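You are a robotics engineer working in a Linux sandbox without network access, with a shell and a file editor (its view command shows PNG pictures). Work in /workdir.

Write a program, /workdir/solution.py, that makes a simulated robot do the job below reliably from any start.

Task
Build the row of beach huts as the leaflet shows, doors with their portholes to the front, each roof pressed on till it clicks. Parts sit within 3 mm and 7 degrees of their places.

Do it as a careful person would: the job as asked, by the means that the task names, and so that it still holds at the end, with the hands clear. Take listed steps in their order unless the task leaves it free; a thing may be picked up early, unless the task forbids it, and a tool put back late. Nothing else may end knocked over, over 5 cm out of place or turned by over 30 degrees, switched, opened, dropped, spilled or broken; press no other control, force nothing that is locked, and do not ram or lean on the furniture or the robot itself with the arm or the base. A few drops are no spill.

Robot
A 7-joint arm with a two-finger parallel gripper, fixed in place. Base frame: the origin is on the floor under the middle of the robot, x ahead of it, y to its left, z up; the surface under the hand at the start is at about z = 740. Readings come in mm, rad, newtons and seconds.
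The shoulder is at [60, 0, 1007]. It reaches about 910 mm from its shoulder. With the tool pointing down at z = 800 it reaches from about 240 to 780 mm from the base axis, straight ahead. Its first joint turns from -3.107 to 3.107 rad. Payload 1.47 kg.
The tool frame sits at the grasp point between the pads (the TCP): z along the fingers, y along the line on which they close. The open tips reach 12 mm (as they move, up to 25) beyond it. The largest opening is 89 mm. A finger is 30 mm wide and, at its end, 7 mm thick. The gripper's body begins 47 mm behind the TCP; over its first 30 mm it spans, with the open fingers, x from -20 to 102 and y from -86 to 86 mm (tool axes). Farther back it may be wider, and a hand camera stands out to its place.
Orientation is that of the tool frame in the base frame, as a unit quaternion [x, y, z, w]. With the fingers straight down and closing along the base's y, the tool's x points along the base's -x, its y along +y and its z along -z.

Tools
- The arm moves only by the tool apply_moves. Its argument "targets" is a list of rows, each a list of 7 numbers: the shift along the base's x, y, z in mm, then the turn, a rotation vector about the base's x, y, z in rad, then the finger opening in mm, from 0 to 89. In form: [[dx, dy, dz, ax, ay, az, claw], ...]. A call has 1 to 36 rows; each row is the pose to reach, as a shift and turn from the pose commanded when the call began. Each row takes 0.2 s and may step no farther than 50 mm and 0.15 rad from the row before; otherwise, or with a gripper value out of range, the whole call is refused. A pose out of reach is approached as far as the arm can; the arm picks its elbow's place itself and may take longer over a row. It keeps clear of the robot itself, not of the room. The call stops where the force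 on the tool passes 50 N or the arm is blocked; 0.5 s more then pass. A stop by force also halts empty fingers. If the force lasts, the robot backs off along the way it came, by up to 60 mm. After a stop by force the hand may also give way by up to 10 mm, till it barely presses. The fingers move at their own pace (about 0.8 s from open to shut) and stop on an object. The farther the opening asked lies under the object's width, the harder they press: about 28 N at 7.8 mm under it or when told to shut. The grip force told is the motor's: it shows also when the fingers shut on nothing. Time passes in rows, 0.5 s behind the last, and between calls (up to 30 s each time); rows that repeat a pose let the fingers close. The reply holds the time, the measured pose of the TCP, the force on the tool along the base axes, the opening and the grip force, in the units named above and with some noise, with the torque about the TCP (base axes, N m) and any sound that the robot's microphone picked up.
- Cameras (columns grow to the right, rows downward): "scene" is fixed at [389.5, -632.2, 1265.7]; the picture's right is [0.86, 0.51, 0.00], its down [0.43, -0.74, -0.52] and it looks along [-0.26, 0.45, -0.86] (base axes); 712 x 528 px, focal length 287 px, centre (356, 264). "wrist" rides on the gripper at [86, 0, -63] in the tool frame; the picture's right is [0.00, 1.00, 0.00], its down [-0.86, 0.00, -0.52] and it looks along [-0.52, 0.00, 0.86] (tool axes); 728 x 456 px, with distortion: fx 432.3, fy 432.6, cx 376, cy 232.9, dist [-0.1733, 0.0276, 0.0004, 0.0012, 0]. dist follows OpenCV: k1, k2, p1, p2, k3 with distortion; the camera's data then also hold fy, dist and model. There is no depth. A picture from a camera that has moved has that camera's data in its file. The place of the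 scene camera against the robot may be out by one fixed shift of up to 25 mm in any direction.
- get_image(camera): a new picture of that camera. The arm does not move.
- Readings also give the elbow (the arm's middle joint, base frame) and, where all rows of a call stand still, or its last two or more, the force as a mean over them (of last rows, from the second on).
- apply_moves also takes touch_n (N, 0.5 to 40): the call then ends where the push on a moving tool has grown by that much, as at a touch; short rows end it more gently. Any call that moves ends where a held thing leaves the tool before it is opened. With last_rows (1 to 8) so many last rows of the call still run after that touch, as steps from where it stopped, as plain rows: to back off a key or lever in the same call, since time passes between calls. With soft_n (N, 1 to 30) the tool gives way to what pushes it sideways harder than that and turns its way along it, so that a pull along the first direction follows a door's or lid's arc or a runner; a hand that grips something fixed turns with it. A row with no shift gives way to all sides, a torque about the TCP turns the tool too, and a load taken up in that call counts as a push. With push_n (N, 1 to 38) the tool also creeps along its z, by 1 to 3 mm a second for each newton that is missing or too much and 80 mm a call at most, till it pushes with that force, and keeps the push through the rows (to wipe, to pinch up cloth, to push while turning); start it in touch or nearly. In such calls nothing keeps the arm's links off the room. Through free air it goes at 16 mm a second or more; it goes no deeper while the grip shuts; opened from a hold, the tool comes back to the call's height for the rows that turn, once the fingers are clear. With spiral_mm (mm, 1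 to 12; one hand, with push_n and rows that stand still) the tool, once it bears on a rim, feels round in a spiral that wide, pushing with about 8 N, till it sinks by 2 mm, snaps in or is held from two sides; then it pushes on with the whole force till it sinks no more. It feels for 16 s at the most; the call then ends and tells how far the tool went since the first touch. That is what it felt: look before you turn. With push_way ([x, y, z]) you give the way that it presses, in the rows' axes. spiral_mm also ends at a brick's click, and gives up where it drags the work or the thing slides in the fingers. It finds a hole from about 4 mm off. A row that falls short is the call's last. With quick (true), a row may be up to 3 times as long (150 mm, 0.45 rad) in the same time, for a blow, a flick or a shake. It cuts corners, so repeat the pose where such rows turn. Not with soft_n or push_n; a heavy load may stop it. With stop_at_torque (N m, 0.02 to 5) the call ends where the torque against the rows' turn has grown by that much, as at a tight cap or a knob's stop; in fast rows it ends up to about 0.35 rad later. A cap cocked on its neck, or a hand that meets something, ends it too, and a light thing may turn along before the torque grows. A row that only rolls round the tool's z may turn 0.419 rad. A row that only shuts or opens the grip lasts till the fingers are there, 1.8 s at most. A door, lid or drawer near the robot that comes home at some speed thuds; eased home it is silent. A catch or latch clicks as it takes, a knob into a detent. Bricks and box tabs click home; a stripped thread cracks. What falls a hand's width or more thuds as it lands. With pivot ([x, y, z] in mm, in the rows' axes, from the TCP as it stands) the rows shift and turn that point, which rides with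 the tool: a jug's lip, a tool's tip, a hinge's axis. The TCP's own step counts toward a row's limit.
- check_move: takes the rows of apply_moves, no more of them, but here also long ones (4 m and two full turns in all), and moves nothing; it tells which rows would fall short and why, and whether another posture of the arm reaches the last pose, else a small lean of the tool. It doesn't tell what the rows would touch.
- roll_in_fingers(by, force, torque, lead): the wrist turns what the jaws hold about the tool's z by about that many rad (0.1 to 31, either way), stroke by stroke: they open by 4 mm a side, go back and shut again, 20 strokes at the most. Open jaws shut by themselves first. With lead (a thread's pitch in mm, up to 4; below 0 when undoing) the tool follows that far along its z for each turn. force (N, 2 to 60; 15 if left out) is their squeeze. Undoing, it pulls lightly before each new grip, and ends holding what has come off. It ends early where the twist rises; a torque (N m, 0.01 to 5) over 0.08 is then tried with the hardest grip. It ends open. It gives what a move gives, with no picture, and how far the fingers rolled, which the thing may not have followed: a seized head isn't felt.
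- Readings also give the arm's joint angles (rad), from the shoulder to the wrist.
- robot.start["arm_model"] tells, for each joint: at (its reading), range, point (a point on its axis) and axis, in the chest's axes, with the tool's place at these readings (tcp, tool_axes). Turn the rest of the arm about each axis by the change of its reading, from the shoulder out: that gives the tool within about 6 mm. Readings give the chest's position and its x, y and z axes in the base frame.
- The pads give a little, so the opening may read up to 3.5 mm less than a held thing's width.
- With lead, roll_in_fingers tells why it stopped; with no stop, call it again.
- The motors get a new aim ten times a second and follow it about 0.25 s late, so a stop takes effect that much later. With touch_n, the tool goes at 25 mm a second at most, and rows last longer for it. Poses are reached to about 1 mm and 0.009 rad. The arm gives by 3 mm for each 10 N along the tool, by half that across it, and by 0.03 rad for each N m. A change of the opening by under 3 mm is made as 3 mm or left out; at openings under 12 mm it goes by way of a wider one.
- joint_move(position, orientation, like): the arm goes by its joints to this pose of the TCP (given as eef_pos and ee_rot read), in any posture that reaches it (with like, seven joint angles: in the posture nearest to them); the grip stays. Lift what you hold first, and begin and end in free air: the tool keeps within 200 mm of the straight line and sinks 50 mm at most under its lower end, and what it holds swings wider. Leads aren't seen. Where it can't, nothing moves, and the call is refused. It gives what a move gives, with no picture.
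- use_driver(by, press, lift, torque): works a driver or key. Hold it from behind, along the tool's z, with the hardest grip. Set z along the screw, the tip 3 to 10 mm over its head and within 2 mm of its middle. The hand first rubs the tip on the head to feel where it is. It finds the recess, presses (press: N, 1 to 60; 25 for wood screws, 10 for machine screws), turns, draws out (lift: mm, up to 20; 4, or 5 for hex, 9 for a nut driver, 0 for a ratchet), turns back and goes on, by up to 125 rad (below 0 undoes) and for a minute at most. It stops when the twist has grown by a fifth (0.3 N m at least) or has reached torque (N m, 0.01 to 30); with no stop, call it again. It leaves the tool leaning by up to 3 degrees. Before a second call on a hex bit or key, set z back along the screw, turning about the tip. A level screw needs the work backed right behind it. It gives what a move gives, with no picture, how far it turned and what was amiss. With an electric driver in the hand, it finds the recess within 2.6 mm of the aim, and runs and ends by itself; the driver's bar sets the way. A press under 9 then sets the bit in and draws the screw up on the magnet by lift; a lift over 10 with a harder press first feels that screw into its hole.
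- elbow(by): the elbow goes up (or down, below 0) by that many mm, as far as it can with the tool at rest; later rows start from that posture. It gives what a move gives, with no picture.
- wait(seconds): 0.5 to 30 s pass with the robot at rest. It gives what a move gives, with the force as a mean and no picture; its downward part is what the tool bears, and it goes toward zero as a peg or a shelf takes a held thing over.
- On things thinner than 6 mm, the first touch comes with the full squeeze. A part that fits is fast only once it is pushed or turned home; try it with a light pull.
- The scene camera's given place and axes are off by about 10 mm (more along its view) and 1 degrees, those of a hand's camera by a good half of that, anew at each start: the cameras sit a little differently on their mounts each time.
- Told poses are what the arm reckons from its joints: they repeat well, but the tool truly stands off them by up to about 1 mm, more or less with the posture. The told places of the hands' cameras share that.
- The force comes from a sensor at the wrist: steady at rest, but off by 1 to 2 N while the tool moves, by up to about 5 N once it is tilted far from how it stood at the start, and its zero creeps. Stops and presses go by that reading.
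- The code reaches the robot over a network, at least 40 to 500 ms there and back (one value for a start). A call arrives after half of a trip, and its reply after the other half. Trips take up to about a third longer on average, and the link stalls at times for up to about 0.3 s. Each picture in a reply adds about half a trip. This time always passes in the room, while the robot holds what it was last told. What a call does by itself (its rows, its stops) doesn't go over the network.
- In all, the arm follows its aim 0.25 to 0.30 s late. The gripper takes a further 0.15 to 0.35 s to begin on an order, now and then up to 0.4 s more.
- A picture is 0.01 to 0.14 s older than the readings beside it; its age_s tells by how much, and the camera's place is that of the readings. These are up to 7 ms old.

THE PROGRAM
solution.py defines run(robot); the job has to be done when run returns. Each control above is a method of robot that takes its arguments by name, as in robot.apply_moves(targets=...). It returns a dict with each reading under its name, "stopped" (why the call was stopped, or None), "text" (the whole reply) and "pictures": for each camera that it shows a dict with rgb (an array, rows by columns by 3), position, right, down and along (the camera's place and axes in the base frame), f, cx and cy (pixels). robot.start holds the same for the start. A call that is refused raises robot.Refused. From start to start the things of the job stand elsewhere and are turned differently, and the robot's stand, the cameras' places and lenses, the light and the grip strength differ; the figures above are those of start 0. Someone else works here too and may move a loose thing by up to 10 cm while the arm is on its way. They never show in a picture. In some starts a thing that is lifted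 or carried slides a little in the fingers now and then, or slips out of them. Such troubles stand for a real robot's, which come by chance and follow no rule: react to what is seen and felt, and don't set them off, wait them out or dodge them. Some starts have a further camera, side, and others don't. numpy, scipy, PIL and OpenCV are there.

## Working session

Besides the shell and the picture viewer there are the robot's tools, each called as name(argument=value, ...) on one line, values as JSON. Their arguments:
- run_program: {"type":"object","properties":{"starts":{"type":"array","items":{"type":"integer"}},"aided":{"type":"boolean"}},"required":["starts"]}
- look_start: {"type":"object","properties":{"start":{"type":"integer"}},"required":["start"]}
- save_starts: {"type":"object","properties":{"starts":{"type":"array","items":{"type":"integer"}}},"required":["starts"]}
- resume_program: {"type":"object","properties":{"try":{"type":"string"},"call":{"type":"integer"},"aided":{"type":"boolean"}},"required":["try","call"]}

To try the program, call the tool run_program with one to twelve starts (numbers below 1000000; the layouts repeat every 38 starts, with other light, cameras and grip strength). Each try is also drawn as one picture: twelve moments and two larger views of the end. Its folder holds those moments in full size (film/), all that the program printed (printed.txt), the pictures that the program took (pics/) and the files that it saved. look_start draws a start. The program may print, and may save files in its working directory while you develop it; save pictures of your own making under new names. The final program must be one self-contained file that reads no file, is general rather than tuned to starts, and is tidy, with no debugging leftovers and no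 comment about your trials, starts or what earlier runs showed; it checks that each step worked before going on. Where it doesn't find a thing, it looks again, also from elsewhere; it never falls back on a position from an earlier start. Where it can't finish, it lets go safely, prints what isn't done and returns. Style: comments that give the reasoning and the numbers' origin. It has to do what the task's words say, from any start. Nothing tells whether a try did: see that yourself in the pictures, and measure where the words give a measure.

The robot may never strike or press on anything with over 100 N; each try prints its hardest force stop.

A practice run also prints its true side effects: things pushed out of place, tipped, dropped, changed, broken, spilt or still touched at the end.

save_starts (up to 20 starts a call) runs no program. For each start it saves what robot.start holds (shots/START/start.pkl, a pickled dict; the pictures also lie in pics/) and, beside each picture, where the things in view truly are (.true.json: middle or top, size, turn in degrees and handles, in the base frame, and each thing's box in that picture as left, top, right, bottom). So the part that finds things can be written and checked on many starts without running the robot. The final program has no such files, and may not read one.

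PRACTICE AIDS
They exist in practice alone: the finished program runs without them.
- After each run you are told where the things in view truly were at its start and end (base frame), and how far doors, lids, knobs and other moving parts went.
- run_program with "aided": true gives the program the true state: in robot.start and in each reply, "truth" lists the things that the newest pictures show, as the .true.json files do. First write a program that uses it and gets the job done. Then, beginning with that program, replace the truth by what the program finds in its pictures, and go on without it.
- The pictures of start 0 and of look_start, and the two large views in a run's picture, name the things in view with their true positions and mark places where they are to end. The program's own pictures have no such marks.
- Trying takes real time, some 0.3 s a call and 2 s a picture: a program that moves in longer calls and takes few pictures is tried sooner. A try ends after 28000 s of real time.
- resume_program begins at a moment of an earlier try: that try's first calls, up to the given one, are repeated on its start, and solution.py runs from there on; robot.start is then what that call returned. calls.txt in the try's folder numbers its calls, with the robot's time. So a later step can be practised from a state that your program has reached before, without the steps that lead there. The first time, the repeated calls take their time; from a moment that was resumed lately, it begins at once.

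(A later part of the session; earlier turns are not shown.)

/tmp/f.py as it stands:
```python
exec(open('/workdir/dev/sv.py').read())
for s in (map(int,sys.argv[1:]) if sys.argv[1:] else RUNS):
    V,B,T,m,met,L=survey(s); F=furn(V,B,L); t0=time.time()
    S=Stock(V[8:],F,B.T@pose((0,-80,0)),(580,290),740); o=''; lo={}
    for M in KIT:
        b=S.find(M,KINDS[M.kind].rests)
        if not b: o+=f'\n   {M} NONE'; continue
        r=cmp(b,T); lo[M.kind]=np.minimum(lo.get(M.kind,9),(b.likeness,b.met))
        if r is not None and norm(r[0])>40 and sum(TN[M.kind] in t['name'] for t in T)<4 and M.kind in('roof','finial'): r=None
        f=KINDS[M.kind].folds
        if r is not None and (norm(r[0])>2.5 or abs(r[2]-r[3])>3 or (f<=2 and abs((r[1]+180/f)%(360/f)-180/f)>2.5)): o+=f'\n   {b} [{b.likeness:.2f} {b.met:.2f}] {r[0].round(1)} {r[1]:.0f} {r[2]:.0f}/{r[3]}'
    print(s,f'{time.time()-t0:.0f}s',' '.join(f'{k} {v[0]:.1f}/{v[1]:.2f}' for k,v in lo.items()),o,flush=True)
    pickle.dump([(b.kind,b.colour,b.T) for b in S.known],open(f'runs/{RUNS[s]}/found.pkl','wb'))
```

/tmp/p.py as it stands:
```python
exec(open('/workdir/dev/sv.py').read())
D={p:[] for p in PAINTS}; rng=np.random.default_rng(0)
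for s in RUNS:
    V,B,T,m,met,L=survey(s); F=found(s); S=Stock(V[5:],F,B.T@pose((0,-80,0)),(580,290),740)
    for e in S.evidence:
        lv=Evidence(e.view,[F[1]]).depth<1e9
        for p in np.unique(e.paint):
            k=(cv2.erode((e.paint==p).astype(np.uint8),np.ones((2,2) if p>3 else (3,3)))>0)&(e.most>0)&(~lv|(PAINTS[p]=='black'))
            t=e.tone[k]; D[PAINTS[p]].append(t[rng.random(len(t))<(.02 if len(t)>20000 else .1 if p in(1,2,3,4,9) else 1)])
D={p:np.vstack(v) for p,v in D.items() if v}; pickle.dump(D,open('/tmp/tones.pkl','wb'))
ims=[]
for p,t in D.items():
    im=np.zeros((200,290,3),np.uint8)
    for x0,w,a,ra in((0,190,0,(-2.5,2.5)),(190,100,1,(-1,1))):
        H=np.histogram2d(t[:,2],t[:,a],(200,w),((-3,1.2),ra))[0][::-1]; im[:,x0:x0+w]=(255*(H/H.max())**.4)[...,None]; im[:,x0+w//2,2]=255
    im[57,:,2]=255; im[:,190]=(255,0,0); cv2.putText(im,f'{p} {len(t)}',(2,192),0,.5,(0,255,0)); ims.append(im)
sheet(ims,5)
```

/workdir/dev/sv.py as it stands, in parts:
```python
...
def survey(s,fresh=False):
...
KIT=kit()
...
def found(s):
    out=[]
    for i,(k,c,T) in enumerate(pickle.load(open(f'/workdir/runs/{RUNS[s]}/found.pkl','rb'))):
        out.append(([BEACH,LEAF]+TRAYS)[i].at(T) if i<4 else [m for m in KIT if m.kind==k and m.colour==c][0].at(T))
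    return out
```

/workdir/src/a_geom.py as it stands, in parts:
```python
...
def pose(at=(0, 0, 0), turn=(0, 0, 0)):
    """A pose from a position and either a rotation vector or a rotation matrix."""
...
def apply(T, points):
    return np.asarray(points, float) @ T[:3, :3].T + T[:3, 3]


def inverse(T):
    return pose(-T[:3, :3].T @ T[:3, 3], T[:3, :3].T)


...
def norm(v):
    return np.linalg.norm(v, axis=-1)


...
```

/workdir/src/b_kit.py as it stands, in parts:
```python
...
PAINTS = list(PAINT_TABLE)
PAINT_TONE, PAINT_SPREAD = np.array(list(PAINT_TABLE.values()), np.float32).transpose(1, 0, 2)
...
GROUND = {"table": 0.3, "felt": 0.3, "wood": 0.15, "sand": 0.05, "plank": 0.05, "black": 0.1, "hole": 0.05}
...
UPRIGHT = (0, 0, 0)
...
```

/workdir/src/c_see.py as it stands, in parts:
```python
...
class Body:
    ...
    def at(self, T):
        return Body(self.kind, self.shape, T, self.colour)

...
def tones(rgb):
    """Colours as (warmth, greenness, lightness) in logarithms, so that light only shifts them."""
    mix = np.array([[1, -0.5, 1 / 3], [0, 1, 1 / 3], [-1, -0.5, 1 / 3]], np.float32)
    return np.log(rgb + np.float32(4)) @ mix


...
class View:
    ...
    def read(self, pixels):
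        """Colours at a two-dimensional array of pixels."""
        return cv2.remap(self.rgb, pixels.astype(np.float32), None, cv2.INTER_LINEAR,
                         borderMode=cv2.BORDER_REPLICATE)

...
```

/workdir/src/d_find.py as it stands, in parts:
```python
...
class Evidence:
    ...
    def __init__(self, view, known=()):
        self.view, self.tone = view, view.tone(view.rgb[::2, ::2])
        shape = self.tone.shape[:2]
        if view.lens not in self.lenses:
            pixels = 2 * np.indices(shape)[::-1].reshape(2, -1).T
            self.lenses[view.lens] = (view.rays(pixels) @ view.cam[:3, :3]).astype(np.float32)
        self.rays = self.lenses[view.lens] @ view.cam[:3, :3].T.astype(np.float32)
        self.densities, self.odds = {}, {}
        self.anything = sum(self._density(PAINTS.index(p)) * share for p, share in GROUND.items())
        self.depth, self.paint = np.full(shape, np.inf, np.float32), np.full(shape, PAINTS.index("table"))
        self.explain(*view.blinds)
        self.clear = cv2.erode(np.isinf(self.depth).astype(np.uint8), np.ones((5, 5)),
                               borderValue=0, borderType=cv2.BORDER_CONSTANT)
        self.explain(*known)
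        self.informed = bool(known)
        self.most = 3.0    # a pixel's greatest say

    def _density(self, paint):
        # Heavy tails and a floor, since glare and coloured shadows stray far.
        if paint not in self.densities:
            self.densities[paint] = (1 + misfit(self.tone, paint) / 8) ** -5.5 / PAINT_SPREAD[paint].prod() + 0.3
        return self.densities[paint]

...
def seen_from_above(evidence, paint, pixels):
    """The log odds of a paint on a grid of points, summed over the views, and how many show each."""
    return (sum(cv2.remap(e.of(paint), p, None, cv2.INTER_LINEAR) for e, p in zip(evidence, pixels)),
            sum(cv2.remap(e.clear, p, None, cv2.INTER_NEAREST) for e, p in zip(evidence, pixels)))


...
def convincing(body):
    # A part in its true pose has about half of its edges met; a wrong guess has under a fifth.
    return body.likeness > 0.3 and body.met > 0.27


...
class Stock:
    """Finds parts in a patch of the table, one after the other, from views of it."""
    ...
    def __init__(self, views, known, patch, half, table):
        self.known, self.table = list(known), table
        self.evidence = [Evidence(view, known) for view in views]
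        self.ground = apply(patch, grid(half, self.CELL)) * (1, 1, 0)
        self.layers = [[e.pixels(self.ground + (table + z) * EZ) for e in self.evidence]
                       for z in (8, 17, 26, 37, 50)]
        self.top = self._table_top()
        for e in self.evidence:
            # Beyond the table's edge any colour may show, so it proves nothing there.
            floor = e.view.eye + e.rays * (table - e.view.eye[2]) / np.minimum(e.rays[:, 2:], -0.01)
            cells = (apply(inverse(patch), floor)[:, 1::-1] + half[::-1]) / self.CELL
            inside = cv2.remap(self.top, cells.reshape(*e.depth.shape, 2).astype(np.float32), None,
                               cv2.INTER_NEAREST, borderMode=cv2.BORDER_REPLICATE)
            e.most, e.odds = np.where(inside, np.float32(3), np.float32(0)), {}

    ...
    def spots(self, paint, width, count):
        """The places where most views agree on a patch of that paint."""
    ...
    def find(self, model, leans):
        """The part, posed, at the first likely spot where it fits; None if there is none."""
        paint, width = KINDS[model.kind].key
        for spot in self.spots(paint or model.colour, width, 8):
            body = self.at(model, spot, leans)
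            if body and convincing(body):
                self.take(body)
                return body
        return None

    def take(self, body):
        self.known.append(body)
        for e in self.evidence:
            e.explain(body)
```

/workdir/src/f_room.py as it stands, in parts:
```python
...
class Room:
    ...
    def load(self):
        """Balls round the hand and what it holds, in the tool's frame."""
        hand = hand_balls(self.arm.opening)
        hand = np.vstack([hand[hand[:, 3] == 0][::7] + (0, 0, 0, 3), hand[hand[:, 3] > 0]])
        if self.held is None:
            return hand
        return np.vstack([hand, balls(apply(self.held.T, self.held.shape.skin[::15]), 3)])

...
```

View /workdir/v/a.png

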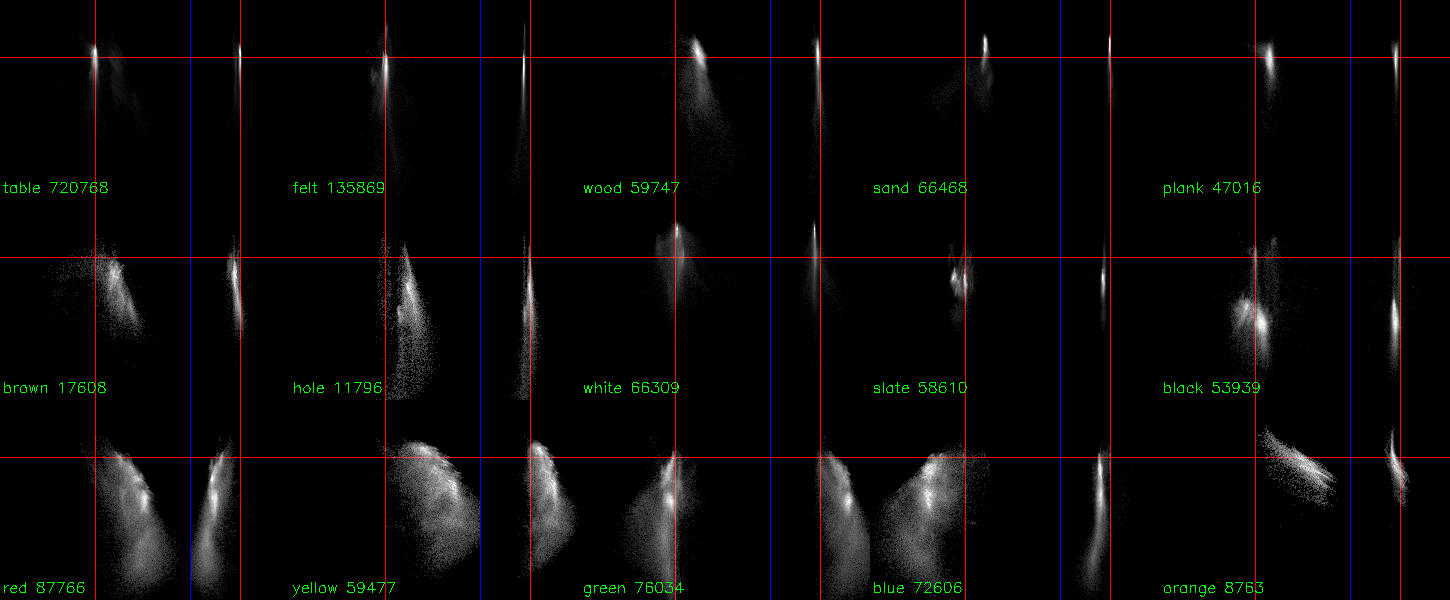

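```bash
cd /workdir; cat > /tmp/r.py <<'E'
exec(open('/workdir/dev/sv.py').read())
for s in map(int,sys.argv[1:]):
    V,B,T,m,met,L=survey(s); F=[b for b in found(s) if b.kind not in('roof','gull','finial')]
    S=Stock(V[8:],F[:4],B.T@pose((0,-80,0)),(580,290),740)
    for b in F[4:]: S.take(b)
    print([apply(inverse(B.T),t['centre']).round() for t in T if 'roof' in t['name']])
    for p in S.spots('white',24,8):
        b=S.at(KIT[11],p,[UPRIGHT]); print(s,apply(inverse(B.T),p).round(),b and (apply(inverse(B.T),b.middle).round(),round(b.likeness,2),round(b.met,2)))
E
python3 /tmp/r.py 20 22
```

```text
[]
20 [-579. -215.    4.] (array([-603., -221.,   13.]), np.float64(0.19), np.float64(0.16))
20 [-579. -164.    4.] (array([-610., -170.,   16.]), np.float64(0.76), np.float64(0.09))
20 [-579. -242.    4.] (array([-605., -249.,   14.]), np.float64(0.03), np.float64(0.08))
20 [-567. -191.    4.] (array([-593., -197.,   14.]), np.float64(0.06), np.float64(0.06))
20 [-399.  -77.    4.] (array([-392.,  -93.,    2.]), np.float64(0.07), np.float64(0.6))
20 [-312.  -56.    5.] (array([-305.,  -74.,    2.]), np.float64(0.24), np.float64(0.6))
20 [-411. -101.    4.] (array([-392.,  -93.,    2.]), np.float64(0.07), np.float64(0.6))
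20 [345. 154.   6.] (array([346., 178.,  16.]), np.float64(-2.78), np.float64(0.03))
[]
22 [-198.   85.    5.] (array([-212.,   90.,    2.]), np.float64(0.29), np.float64(0.6))
22 [-312.  118.    5.] (array([-314.,  102.,    2.]), np.float64(-0.06), np.float64(0.6))
22 [ 468. -128.    5.] (array([ 441., -129.,   11.]), np.float64(-2.43), np.float64(0.05))
22 [-579.   97.    5.] None
22 [-228.   97.    5.] (array([-212.,   90.,    2.]), np.float64(0.29), np.float64(0.6))
22 [-579.  -17.    4.] (array([-618.,  -15.,    9.]), np.float64(0.47), np.float64(0.17))
22 [-579.   70.    5.] None
22 [-411.  130.    5.] (array([-402.,  106.,    2.]), np.float64(-0.09), np.float64(0.58))
```

```bash
cd /workdir; python3 - <<'E'
s=open('/workdir/src/d_find.py').read()
s=s.replace('''        self.densities, self.odds = {}, {}
        self.anything = sum(self._density(PAINTS.index(p)) * share for p, share in GROUND.items())
''','''''')
s=s.replace('''        self.informed = bool(known)
        self.most = 3.0    # a pixel's greatest say
''','''        self.informed, self.densities = bool(known), {}
        if known:
            self._even_light()
        self.anything = sum(self._density(PAINTS.index(p)) * share for p, share in GROUND.items())
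        self.most = 3.0    # a pixel's greatest say

    def _even_light(self):
        """Takes out glare and broad shadows, as they show on the bare table and felt nearby."""
        stray = self.tone - PAINT_TONE[self.paint]
        bare = np.isin(self.paint, (PAINTS.index("table"), PAINTS.index("felt")))
        bare &= (abs(stray[..., :2]) < (0.2, 0.045)).all(2)
        weight = bare.astype(np.float32)
        for _ in range(3):
            sums = cv2.blur(cv2.blur(np.dstack([stray * weight[..., None], weight]), (55, 55)), (55, 55))
            light = sums[..., :3] / (sums[..., 3:] + 0.01)
            # Small shadows and grey parts are darker than the bare ground, white parts much lighter.
            weight = bare * np.exp(-((stray - light)[..., 2] / 0.3 - 0.5) ** 2)
        self.tone = self.tone - light
''')
s=s.replace("cv2.INTER_NEAREST, borderMode=cv2.BORDER_REPLICATE)","cv2.INTER_NEAREST)")
s=s.replace("return body.likeness > 0.3 and body.met > 0.27","return body.likeness > -0.3 and body.met > 0.27")
s=s.replace('''            body = self.at(model, spot, leans)
            if body and convincing(body):
                self.take(body)
                return body
''','''            if any(shape is model.shape and norm(spot - other) < 5 for shape, other in self.barren):
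                continue
            body = self.at(model, spot, leans)
            if body and convincing(body):
                self.take(body)
                return body
            self.barren.append((model.shape, spot))
''').replace("self.known, self.table = list(known), table","self.known, self.table, self.barren = list(known), table, []")
open('/workdir/src/d_find.py','w').write(s)
E
export OMP_NUM_THREADS=1 OPENBLAS_NUM_THREADS=1; python3 /tmp/f.py 1 8 9 11 15 > /tmp/o1 & python3 /tmp/f.py 20 22 25 29 35 > /tmp/o2; wait; cat /tmp/o1 /tmp/o2 | cut -c1-150 | tr -d '\n' | sed 's/\([0-9]* [0-9]*s hut\)/\n\1/g'; python3 /tmp/p.py
python3 - <<'E'
import pickle,numpy as np
np.set_printoptions(precision=2,suppress=True)
for p,t in pickle.load(open('/tmp/tones.pkl','rb')).items():
    q=np.percentile(t,[16,50,84],0); print(p,q[1],(q[2]-q[0])/2)
E
```

```text
1 13s hut 1.4/0.41 door 1.9/0.45 parasol 1.9/0.58 boat 1.1/0.31 buoy 2.2/0.60 roof -0.0/0.57 gull 1.2/0.33 finial -0.3/0.43    boat [1.14 0.31] [11.2 -0.4  0.9] 179 37/37   gull [1.20 0.33] [-1.6 -2.1  1. ] 1 0/
08 14s hut 1.4/0.43 door 2.0/0.48 parasol 2.0/0.57 boat 1.2/0.30 buoy 1.8/0.54 roof 0.1/0.56 gull 1.5/0.35 finial 0.4/0.49    boat [1.18 0.30] [  3.2 -10.5   0.3] -179 2/
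09 14s hut 1.2/0.39 door 2.0/0.46 parasol 2.3/0.61 boat 2.5/0.42 roof 0.2/0.41 gull 1.2/0.30 finial 0.7/0.43    buoy NONE   roof [0.21 0.41] [-4.5  5.   0.5] 180 0/
011 14s hut 1.4/0.42 door 1.7/0.45 boat 1.1/0.30 buoy 2.3/0.58 roof 0.5/0.53 gull 1.6/0.32 finial 0.6/0.44    parasol NONE   boat [1.12 0.30] [-4.7  9.9  1.2] -180 0/
215 13s hut 1.3/0.42 door 1.8/0.46 parasol 2.2/0.59 boat 2.5/0.42 buoy 2.1/0.50 roof 0.2/0.57 gull 2.1/0.41 finial 0.2/0.43    parasol [2.25 0.59] [ 1.4 -1.9  2.2] -61 0/0   boat [2.49 0.42] [ 1.1 -2.3  1.2] 0 88/90   gull [2.13 0.41] [ 1.4 -3.3  1.6] 1 88/
8820 14s hut 1.2/0.39 door 1.9/0.43 parasol 1.5/0.60 boat 1.2/0.55 buoy 2.2/0.65 roof 0.1/0.54 gull 1.5/0.35 finial 0.6/0.49 
22 13s hut 1.4/0.32 door 1.9/0.45 parasol 2.1/0.60 boat 1.5/0.49 buoy 1.9/0.64 roof -0.1/0.37 gull 1.0/0.45 finial 0.1/0.45    gull [0.99 0.45] [516.8 350.3 -20.2] -133 90/
025 13s hut 1.2/0.40 door 1.8/0.40 parasol 2.2/0.57 boat 2.4/0.48 buoy 1.6/0.57 roof 0.1/0.59 gull 1.2/0.31 finial 0.0/0.44    gull [1.21 0.31] [-1.  -2.9  0.8] -0 0/0   finial NONE
29 14s hut 1.2/0.38 door 1.8/0.45 parasol 2.2/0.53 boat 2.5/0.40 buoy 1.9/0.58 roof 0.3/0.51 gull 2.1/0.34 finial 0.7/0.34 
35 14s hut 1.2/0.36 door 1.8/0.45 parasol 2.2/0.54 boat 1.7/0.49 buoy 2.1/0.55 roof 0.0/0.54 finial -0.1/0.34    gull NONE   finial NONEtable [-0.    0.   -0.01] [0.01 0.01 0.06]
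felt [-0.   -0.11 -0.26] [0.02 0.01 0.14]
wood [ 0.61 -0.03  0.  ] [0.09 0.02 0.29]
sand [ 0.53 -0.    0.29] [0.03 0.01 0.11]
plank [ 0.38 -0.08 -0.06] [0.06 0.02 0.15]
brown [ 0.54 -0.09 -0.51] [0.19 0.05 0.37]
hole [ 0.64 -0.01 -0.9 ] [0.2  0.06 0.46]
white [ 0.06 -0.1   0.34] [0.09 0.02 0.33]
slate [-0.06 -0.12 -0.5 ] [0.15 0.02 0.11]
black [ 0.12 -0.09 -1.37] [0.23 0.04 0.27]
red [ 1.1  -0.52 -0.92] [0.29 0.12 0.74]
yellow [ 1.47  0.35 -0.6 ] [0.41 0.16 0.65]
green [-0.18  0.51 -0.96] [0.15 0.17 0.68]
blue [-0.95 -0.19 -0.79] [0.27 0.04 0.63]
orange [ 1.3  -0.09 -0.19] [0.39 0.08 0.22]
```

View /workdir/v/a.png

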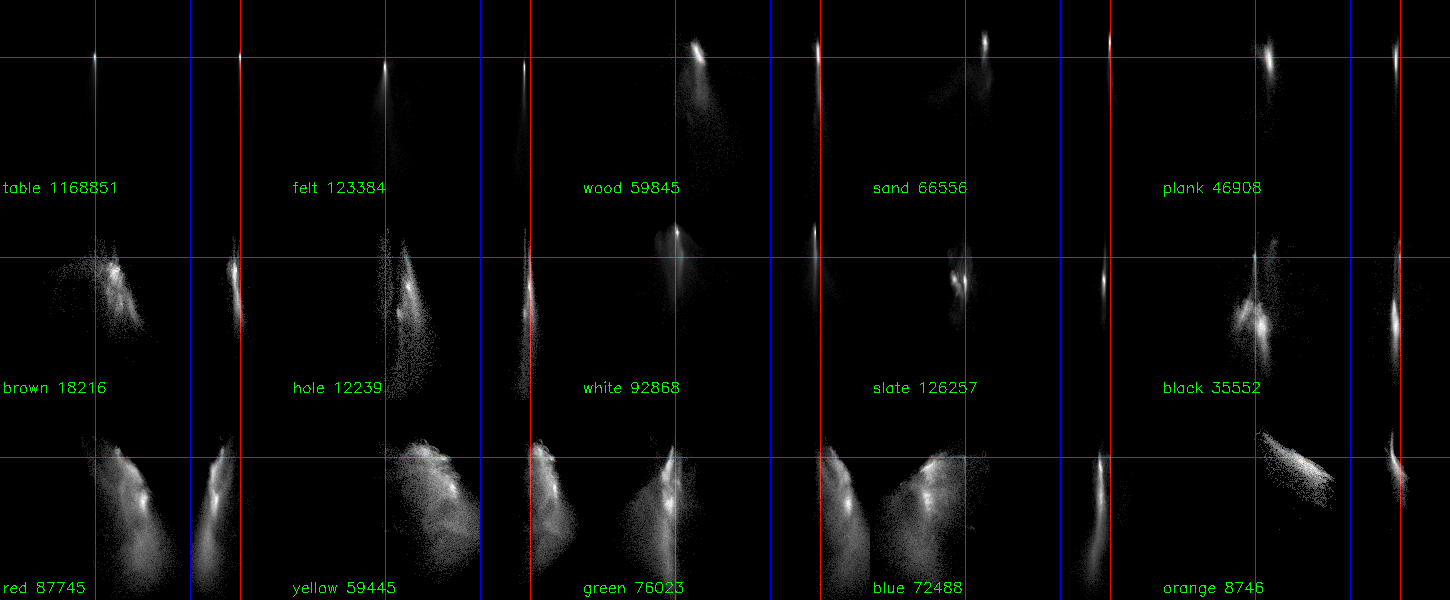

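```bash
cd /workdir && ls . src dev && wc -l src/* && cat src/a_geom.py src/b_kit.py
```

```text
.:
__pycache__
dev
pics
runs
shots
solution.py
src
start0
v

dev:
cal.py
cam.py
collect.py
crops.py
lib0.py
mk.sh
mont.py
pfit.py
rect.py
sv.py
tools.py

src:
a_geom.py
b_kit.py
c_see.py
d_find.py
e_arm.py
f_room.py
g_survey.py
  154 src/a_geom.py
  189 src/b_kit.py
  221 src/c_see.py
  264 src/d_find.py
  171 src/e_arm.py
  131 src/f_room.py
   49 src/g_survey.py
 1179 total
import itertools
import math

import cv2
import numpy as np
from scipy.spatial import ConvexHull
from scipy.spatial.transform import Rotation

# ----------------------------------------------------------------------------------------
# Poses (4 x 4 matrices, mm and rad) and solid models
# ----------------------------------------------------------------------------------------

EX, EY, EZ = np.eye(3)
DEG = math.pi / 180


def pose(at=(0, 0, 0), turn=(0, 0, 0)):
    """A pose from a position and either a rotation vector or a rotation matrix."""
    T = np.eye(4)
    turn = np.asarray(turn, float)
    T[:3, :3] = turn if turn.ndim == 2 else cv2.Rodrigues(turn)[0]
    T[:3, 3] = at
    return T


def apply(T, points):
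    return np.asarray(points, float) @ T[:3, :3].T + T[:3, 3]


def inverse(T):
    return pose(-T[:3, :3].T @ T[:3, 3], T[:3, :3].T)


def shifted(T, by):
    return pose(by) @ T


def turned(T, turn, about):
    """T turned by a rotation vector (outer axes) about a point."""
    return pose(about, turn) @ pose(-np.asarray(about, float)) @ T


def turn_between(A, B):
    """The rotation vector (outer axes) that takes A's axes to B's."""
    return Rotation.from_matrix(B[:3, :3] @ A[:3, :3].T).as_rotvec()


def swing(a, b):
    """The shortest turn from unit vector a to unit vector b."""
    axis = np.cross(a, b)
    return unit(axis) * math.atan2(norm(axis), a @ b)


def norm(v):
    return np.linalg.norm(v, axis=-1)


def unit(v):
    return v / (norm(v)[..., None] + 1e-12)


def heading(v):
    return math.atan2(v[1], v[0])


def level(angle):
    return np.array([math.cos(angle), math.sin(angle), 0.0])


def box(xs, ys, zs):
    return np.array(list(itertools.product(xs, ys, zs)), float)


def both(half, middle=0.0):
    return middle - half, middle + half


def lathe(profile, sides=24, at=(0, 0, 0)):
    """Corners of a round solid about z, from (radius, height) pairs."""
    return np.array([r * level(a) + z * EZ + at for r, z in profile
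                     for a in np.arange(sides) * 2 * math.pi / sides])


class Shape:
    """A union of convex solids, each given as (paint, corners).

    A solid under 0.5 mm thick stands for paint or for a hole's mouth: it is seen, not felt.
    """

    def __init__(self, solids, step=2.0):
        planes, self.first, self.paint, self.corners, edges, skin = [], [], [], [], [], []
        for paint, corners in solids:
            hull = ConvexHull(corners)
            _, keep, face = np.unique(hull.equations.round(4) + 0.0, axis=0,
                                      return_index=True, return_inverse=True)
            self.first.append(len(planes))
            planes += list(hull.equations[keep])
            self.paint += [PAINTS.index(paint)] * len(keep)
            self.corners.append(hull.points[hull.vertices])
            edges += self._edge_samples(hull, face.ravel(), step)
            skin.append(self._skin_samples(hull, 1.5 * step))
        self.planes = np.array(planes, np.float32)
        self.paint = np.array(self.paint)
        self.edges = np.array(edges)
        self.all = np.vstack(self.corners)
        self.middle = (self.all.min(0) + self.all.max(0)) / 2
        self.radius = norm(self.all - self.middle).max()
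        skin = np.vstack(skin)
        skin = skin[self.distance(skin) > -0.4]
        self.skin = skin[np.unique((skin / step).round(), axis=0, return_index=True)[1]]

    @staticmethod
    def _edge_samples(hull, face, step):
        """Rows of (point, direction, normal of one face, normal of the other)."""
        rows = []
        for i, (corners, neighbours) in enumerate(zip(hull.simplices, hull.neighbors)):
            for k, j in enumerate(neighbours):
                if j > i and face[i] != face[j]:
                    a, b = hull.points[np.delete(corners, k)]
                    count = round(norm(b - a) / step + 0.25)
                    rows += [(a + (b - a) * (m + 0.5) / count, unit(b - a),
                              hull.equations[i, :3], hull.equations[j, :3]) for m in range(count)]
        return rows

    @staticmethod
    def _skin_samples(hull, step):
        points = []
        for a, b, c in hull.points[hull.simplices]:
            n = math.ceil(max(norm(b - a), norm(c - a), norm(c - b)) / step)
            u, v = np.mgrid[:n + 1, :n + 1].reshape(2, -1, 1) / n
            points.append((a + u * (b - a) + v * (c - a))[(u + v)[:, 0] <= 1 + 1e-9])
        return np.vstack(points)

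    def distance(self, points):
        """Signed distance; past a corner it errs on the small, safe side."""
        side = self.planes[:, :3] @ points.astype(np.float32).T + self.planes[:, 3:]
        return np.min([s.max(0) for s in np.split(side, self.first[1:])], axis=0)

    def cast(self, origin, rays):
        """Depth along each unit ray (inf for a miss) and the index of the face that it hits."""
        depth, face = np.full(len(rays), np.inf, np.float32), np.full(len(rays), -1)
        rays = np.ascontiguousarray(rays.T, np.float32)
        height = (self.planes[:, :3] @ origin + self.planes[:, 3]).astype(np.float32)[:, None]
        slope = self.planes[:, :3] @ rays
        with np.errstate(divide="ignore", invalid="ignore"):
            meet = -height / slope
        enter, leave = np.where(slope < 0, meet, 0), np.where(slope >= 0, meet, np.inf)
        for a, b in zip(self.first, self.first[1:] + [len(self.planes)]):
            near = enter[a:b].max(0)
            hit = np.flatnonzero((near < leave[a:b].min(0)) & (near < depth) & (near > 0))
            depth[hit], face[hit] = near[hit], a + enter[a:b, hit].argmax(0)
        return depth, face


PAINT_TABLE = {
    "table": ((0, 0, 0), (0.07, 0.025, 0.3)),
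    "felt": ((0, -0.11, -0.25), (0.08, 0.03, 0.35)),
    "wood": ((0.55, -0.08, 0.05), (0.15, 0.04, 0.4)),
    "sand": ((0.5, 0.03, 0.25), (0.12, 0.04, 0.3)),
    "plank": ((0.25, -0.1, 0.05), (0.12, 0.04, 0.3)),
    "brown": ((0.5, -0.14, -0.5), (0.2, 0.06, 0.45)),
    "hole": ((0.4, -0.1, -1.4), (0.4, 0.1, 0.7)),
    "white": ((0, -0.09, 0.15), (0.17, 0.03, 0.35)),
    "slate": ((-0.15, -0.1, -0.7), (0.15, 0.04, 0.45)),
    "black": ((-0.1, -0.1, -1.6), (0.3, 0.08, 0.5)),
    "red": ((0.95, -0.55, -0.8), (0.3, 0.15, 0.5)),
    "yellow": ((1.5, 0.4, -0.5), (0.4, 0.2, 0.5)),
    "green": ((-0.4, 0.5, -0.8), (0.25, 0.25, 0.6)),
    "blue": ((-1.1, -0.1, -0.6), (0.3, 0.08, 0.6)),
    "orange": ((1.3, -0.1, -0.2), (0.35, 0.1, 0.35)),
}
PAINTS = list(PAINT_TABLE)
PAINT_TONE, PAINT_SPREAD = np.array(list(PAINT_TABLE.values()), np.float32).transpose(1, 0, 2)


def chamfered(xs, ys, z0, z1, c):
    """A block whose edges at the end z1 are chamfered by c."""
    inner = box((xs[0] + c, xs[1] - c), (ys[0] + c, ys[1] - c), [z1])
    return np.vstack([box(xs, ys, (z0, z1 - math.copysign(c, z1 - z0))), inner])


def facing(corners, axis):
    """Corners of a solid that was made about z, turned so that its z lies along axis."""
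    return apply(pose(turn=swing(EZ, axis)), corners)


def ball(radius, at):
    return lathe([(radius * math.sin(a), -radius * math.cos(a)) for a in np.arange(0.3, 3, 0.51)], 12, at)


def peg(radius, length):
    return lathe([(radius - 0.8, -length), (radius, 0.8 - length), (radius, 0)], 20)


def sector(profile, start, end, pieces):
    return np.array([r * level(a) + z * EZ for r, z in profile
                     for a in np.linspace(start, end, pieces + 1)])


HUT_X = (-111, -37, 37, 111)


def beach_solids():
    solids = [("sand", box(both(148), both(75), (-20, 0))),
              ("plank", box(both(145), (-12, 73), (0, 0.15))),
              ("hole", box(both(12.5, -95), both(5.5, -47), (0, 0.05))),
              ("hole", box(both(5.5, 115), both(5.5, -47), (0, 0.05))),
              ("hole", lathe([(3.4, 0), (3.4, 0.05)], 16, (45, -47, 0))),
              ("brown", lathe([(6.7, 0), (6.7, 11.2), (5.7, 12.2)], 24, (-22, -47, 0)))]
    return solids + [("wood", chamfered(both(21.5, x), (26.6, 53.7), 0, 6.6, 1.2)) for x in HUT_X]


def hut_solids(colour):
    solids = [(colour, box(both(22), (22, 26), (0, 52)))]
    solids += [("white", box(both(3, x), (26, 26.3), (0, 52))) for x in (-14, 0, 14)]
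    for s in (-1, 1):
        solids += [(colour, box((22 * s, 26 * s), both(26), (0, 52))),
                   (colour, box((13 * s, 22 * s), (-26, -23.2), (0, 51.6))),
                   (colour, box((16 * s, 22 * s), (-17.2, -14.2), (0, 51.6))),
                   (colour, box((16 * s, 22 * s), (13.8, 16.8), (0, 51.6))),
                   ("white", box((13 * s, 17 * s), (-26.3, -26), (0, 52)))]
        solids += [("white", box((26 * s, 26.3 * s), both(3, y), (0, 52))) for y in (-14, 0, 14)]
    return solids


def door_solids(colour):
    def disc(radius, proud):
        return facing(lathe([(radius, 2.5), (radius, 2.5 + proud)], 20), -EY) + 35 * EZ
    return [(colour, box(both(21.5), both(2.5), (0, 51))),
            ("white", disc(7.5, 0.05)), ("slate", disc(5, 0.1))]


def roof_solids():
    return [("slate", np.vstack([box(both(30), both(28.5), (0, 2)), box(both(7.2), both(28.5), [22])])),
            ("white", box(both(7.2), both(28.5), (22, 22.2))),
            ("hole", lathe([(3.4, 22.2), (3.4, 22.25)], 16)),
            ("slate", chamfered(both(21.5), both(13.5), 0, -7, 1.2))]


def finial_solids():
    return [("wood", peg(3, 12)),
            ("white", lathe([(6.5, 0), (6.5, 9.1), (3.7, 12.1)])),
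            ("white", lathe([(3.7, 12.1), (4.8, 16.4), (1.1, 28)], 20))]


def parasol_solids():
    canopy = [(0, 33), (20, 33), (20, 41), (12, 47.5), (0, 51)]
    return [("wood", peg(3, 10)), ("white", lathe([(6, 0), (6, 3)], 20)),
            ("white", lathe([(3, 3), (3, 33)], 16))] + [
        (("white", "orange")[i % 2], sector(canopy, 30 * DEG * i, 30 * DEG * (i + 1), 3))
        for i in range(12)]


def buoy_solids():
    tube = [(12.5 + 5 * math.cos(a), 5 + 5 * math.sin(a)) for a in np.arange(12) * 30 * DEG]
    return [(("white", "red")[i // 2 % 2], sector(tube, 22.5 * DEG * i, 22.5 * DEG * (i + 1), 1))
            for i in range(16)]


def boat_solids():
    def plan(outline, zs):
        return np.array([(x, s * y, z) for x, y in outline for s in (-1, 1) for z in zs])
    hull = [(-27.7, 10.8), (0, 13.3), (7.8, 11.6), (31, 0.6)]
    deck = [(-25.1, 8.8), (0, 11.1), (7.3, 9.5), (24.5, 0.5)]
    return [("blue", plan(hull, (-0.3, 14.4))), ("brown", plan(deck, (14.4, 14.45))),
            *(("white", box(both(2.6, x), both(11.3), (14.4, 15.2))) for x in (-13.5, 4.5)),
            ("wood", chamfered(both(12), both(5), 0, -8, 1))]


def gull_solids():
    body = facing(lathe([(1.5, -8.5), (4.3, -6.3), (5.8, -1), (4.8, 5), (0.8, 14.5)], 12), EX) + 36 * EZ
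    wings = [*box([3], both(6), (37.5, 39)), (2, 0, 42), (7, 0, 41.3), (15, 0, 38.5)]
    return [("brown", chamfered(both(5), both(5), 0, -8, 1)), ("brown", box(both(7), both(7), (0, 30.3))),
            ("white", np.vstack([body, wings])), ("white", ball(4.2, (-5.6, 0, 43.8))),
            ("yellow", facing(lathe([(1.4, 9), (0.3, 12.5)], 8), -EX) + 43.5 * EZ)]


def tray_solids():
    return [("wood", box(both(135), both(130), (-8, 0))), ("felt", box(both(127.3), both(122.3), (0, 0.05)))]


def rack_solids():
    return [("wood", box((-109.7, 105), (-102.3, -78.4), (0, 12))),
            ("wood", box((-115, 50.3), (-36.3, -13.7), (0, 14))),
            *(("wood", box((-115, 15), both(9.2, y), (0, 12))) for y in (40.1, 100.1))]


# The leaflet is an A3 sheet on an easel; SHEET is its frame in the easel's, whose origin is on the table.
SHEET = pose((0, 0, 6), -30 * DEG * EX)


def sheet_solids():
    return [("white", apply(SHEET, box(both(210), (0, 2), (0, 297))))]


def easel_solids():
    return [("white", np.vstack([apply(SHEET, box(both(218), [-3], (-4, 302))), box(both(218), [200], [0])]))]


GROUND = {"table": 0.3, "felt": 0.3, "wood": 0.15, "sand": 0.05, "plank": 0.05, "black": 0.1, "hole": 0.05}

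COLOURS = ("red", "yellow", "green", "blue")
UPRIGHT = (0, 0, 0)


class Kind:
    """What is known of one kind of part.

    key: the paint that gives it away ("" for its own colour), and that patch's width in mm.
    rests: the leans (rotation vectors in degrees) in which it comes to rest; mishaps: more such,
    looked for only when it has been dropped or isn't found otherwise.
    folds: how many turns about its own z look alike.
    """

    def __init__(self, solids, key, rests=(), mishaps=(), folds=1):
        self.solids, self.key, self.folds = solids, key, folds
        self.rests, self.mishaps = [UPRIGHT, *rests], list(mishaps)


ROLLED, PITCHED = [(90, 0, 0), (-90, 0, 0)], [(0, 90, 0), (0, -90, 0)]
KINDS = {
    "hut": Kind(hut_solids, ("", 40), mishaps=ROLLED + PITCHED),
    "door": Kind(door_solids, ("", 14), mishaps=ROLLED + PITCHED),
    "parasol": Kind(parasol_solids, ("orange", 28), [(70, 0, 0)], [(90, 0, 0), (141, 0, 0), (164, 0, 0)], 6),
    "boat": Kind(boat_solids, ("blue", 20), [(37, 0, 0), (-37, 0, 0), *ROLLED, (180, 0, 0)], [(0, -90, 0)]),
    "buoy": Kind(buoy_solids, ("red", 26), folds=4),
    "roof": Kind(roof_solids, ("white", 24), [], [(90, 0, 0), (0, 139, 0), (180, 0, 0)], 2),
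    "gull": Kind(gull_solids, ("white", 9), ROLLED + [(0, -86, 0), (0, 78, 0)]),
    "finial": Kind(finial_solids, ("white", 9), [(90, 0, 0)], folds=24),
}


def kit():
    """One model of each part, in the order in which they are looked for: the plainest first."""
    parts = []
    for name, kind in KINDS.items():
        if kind.key[0]:
            parts += [Body(name, Shape(kind.solids()))] * (4 if name in ("roof", "finial") else 1)
        else:
            parts += [Body(name, Shape(kind.solids(colour)), colour=colour) for colour in COLOURS]
    return parts
```

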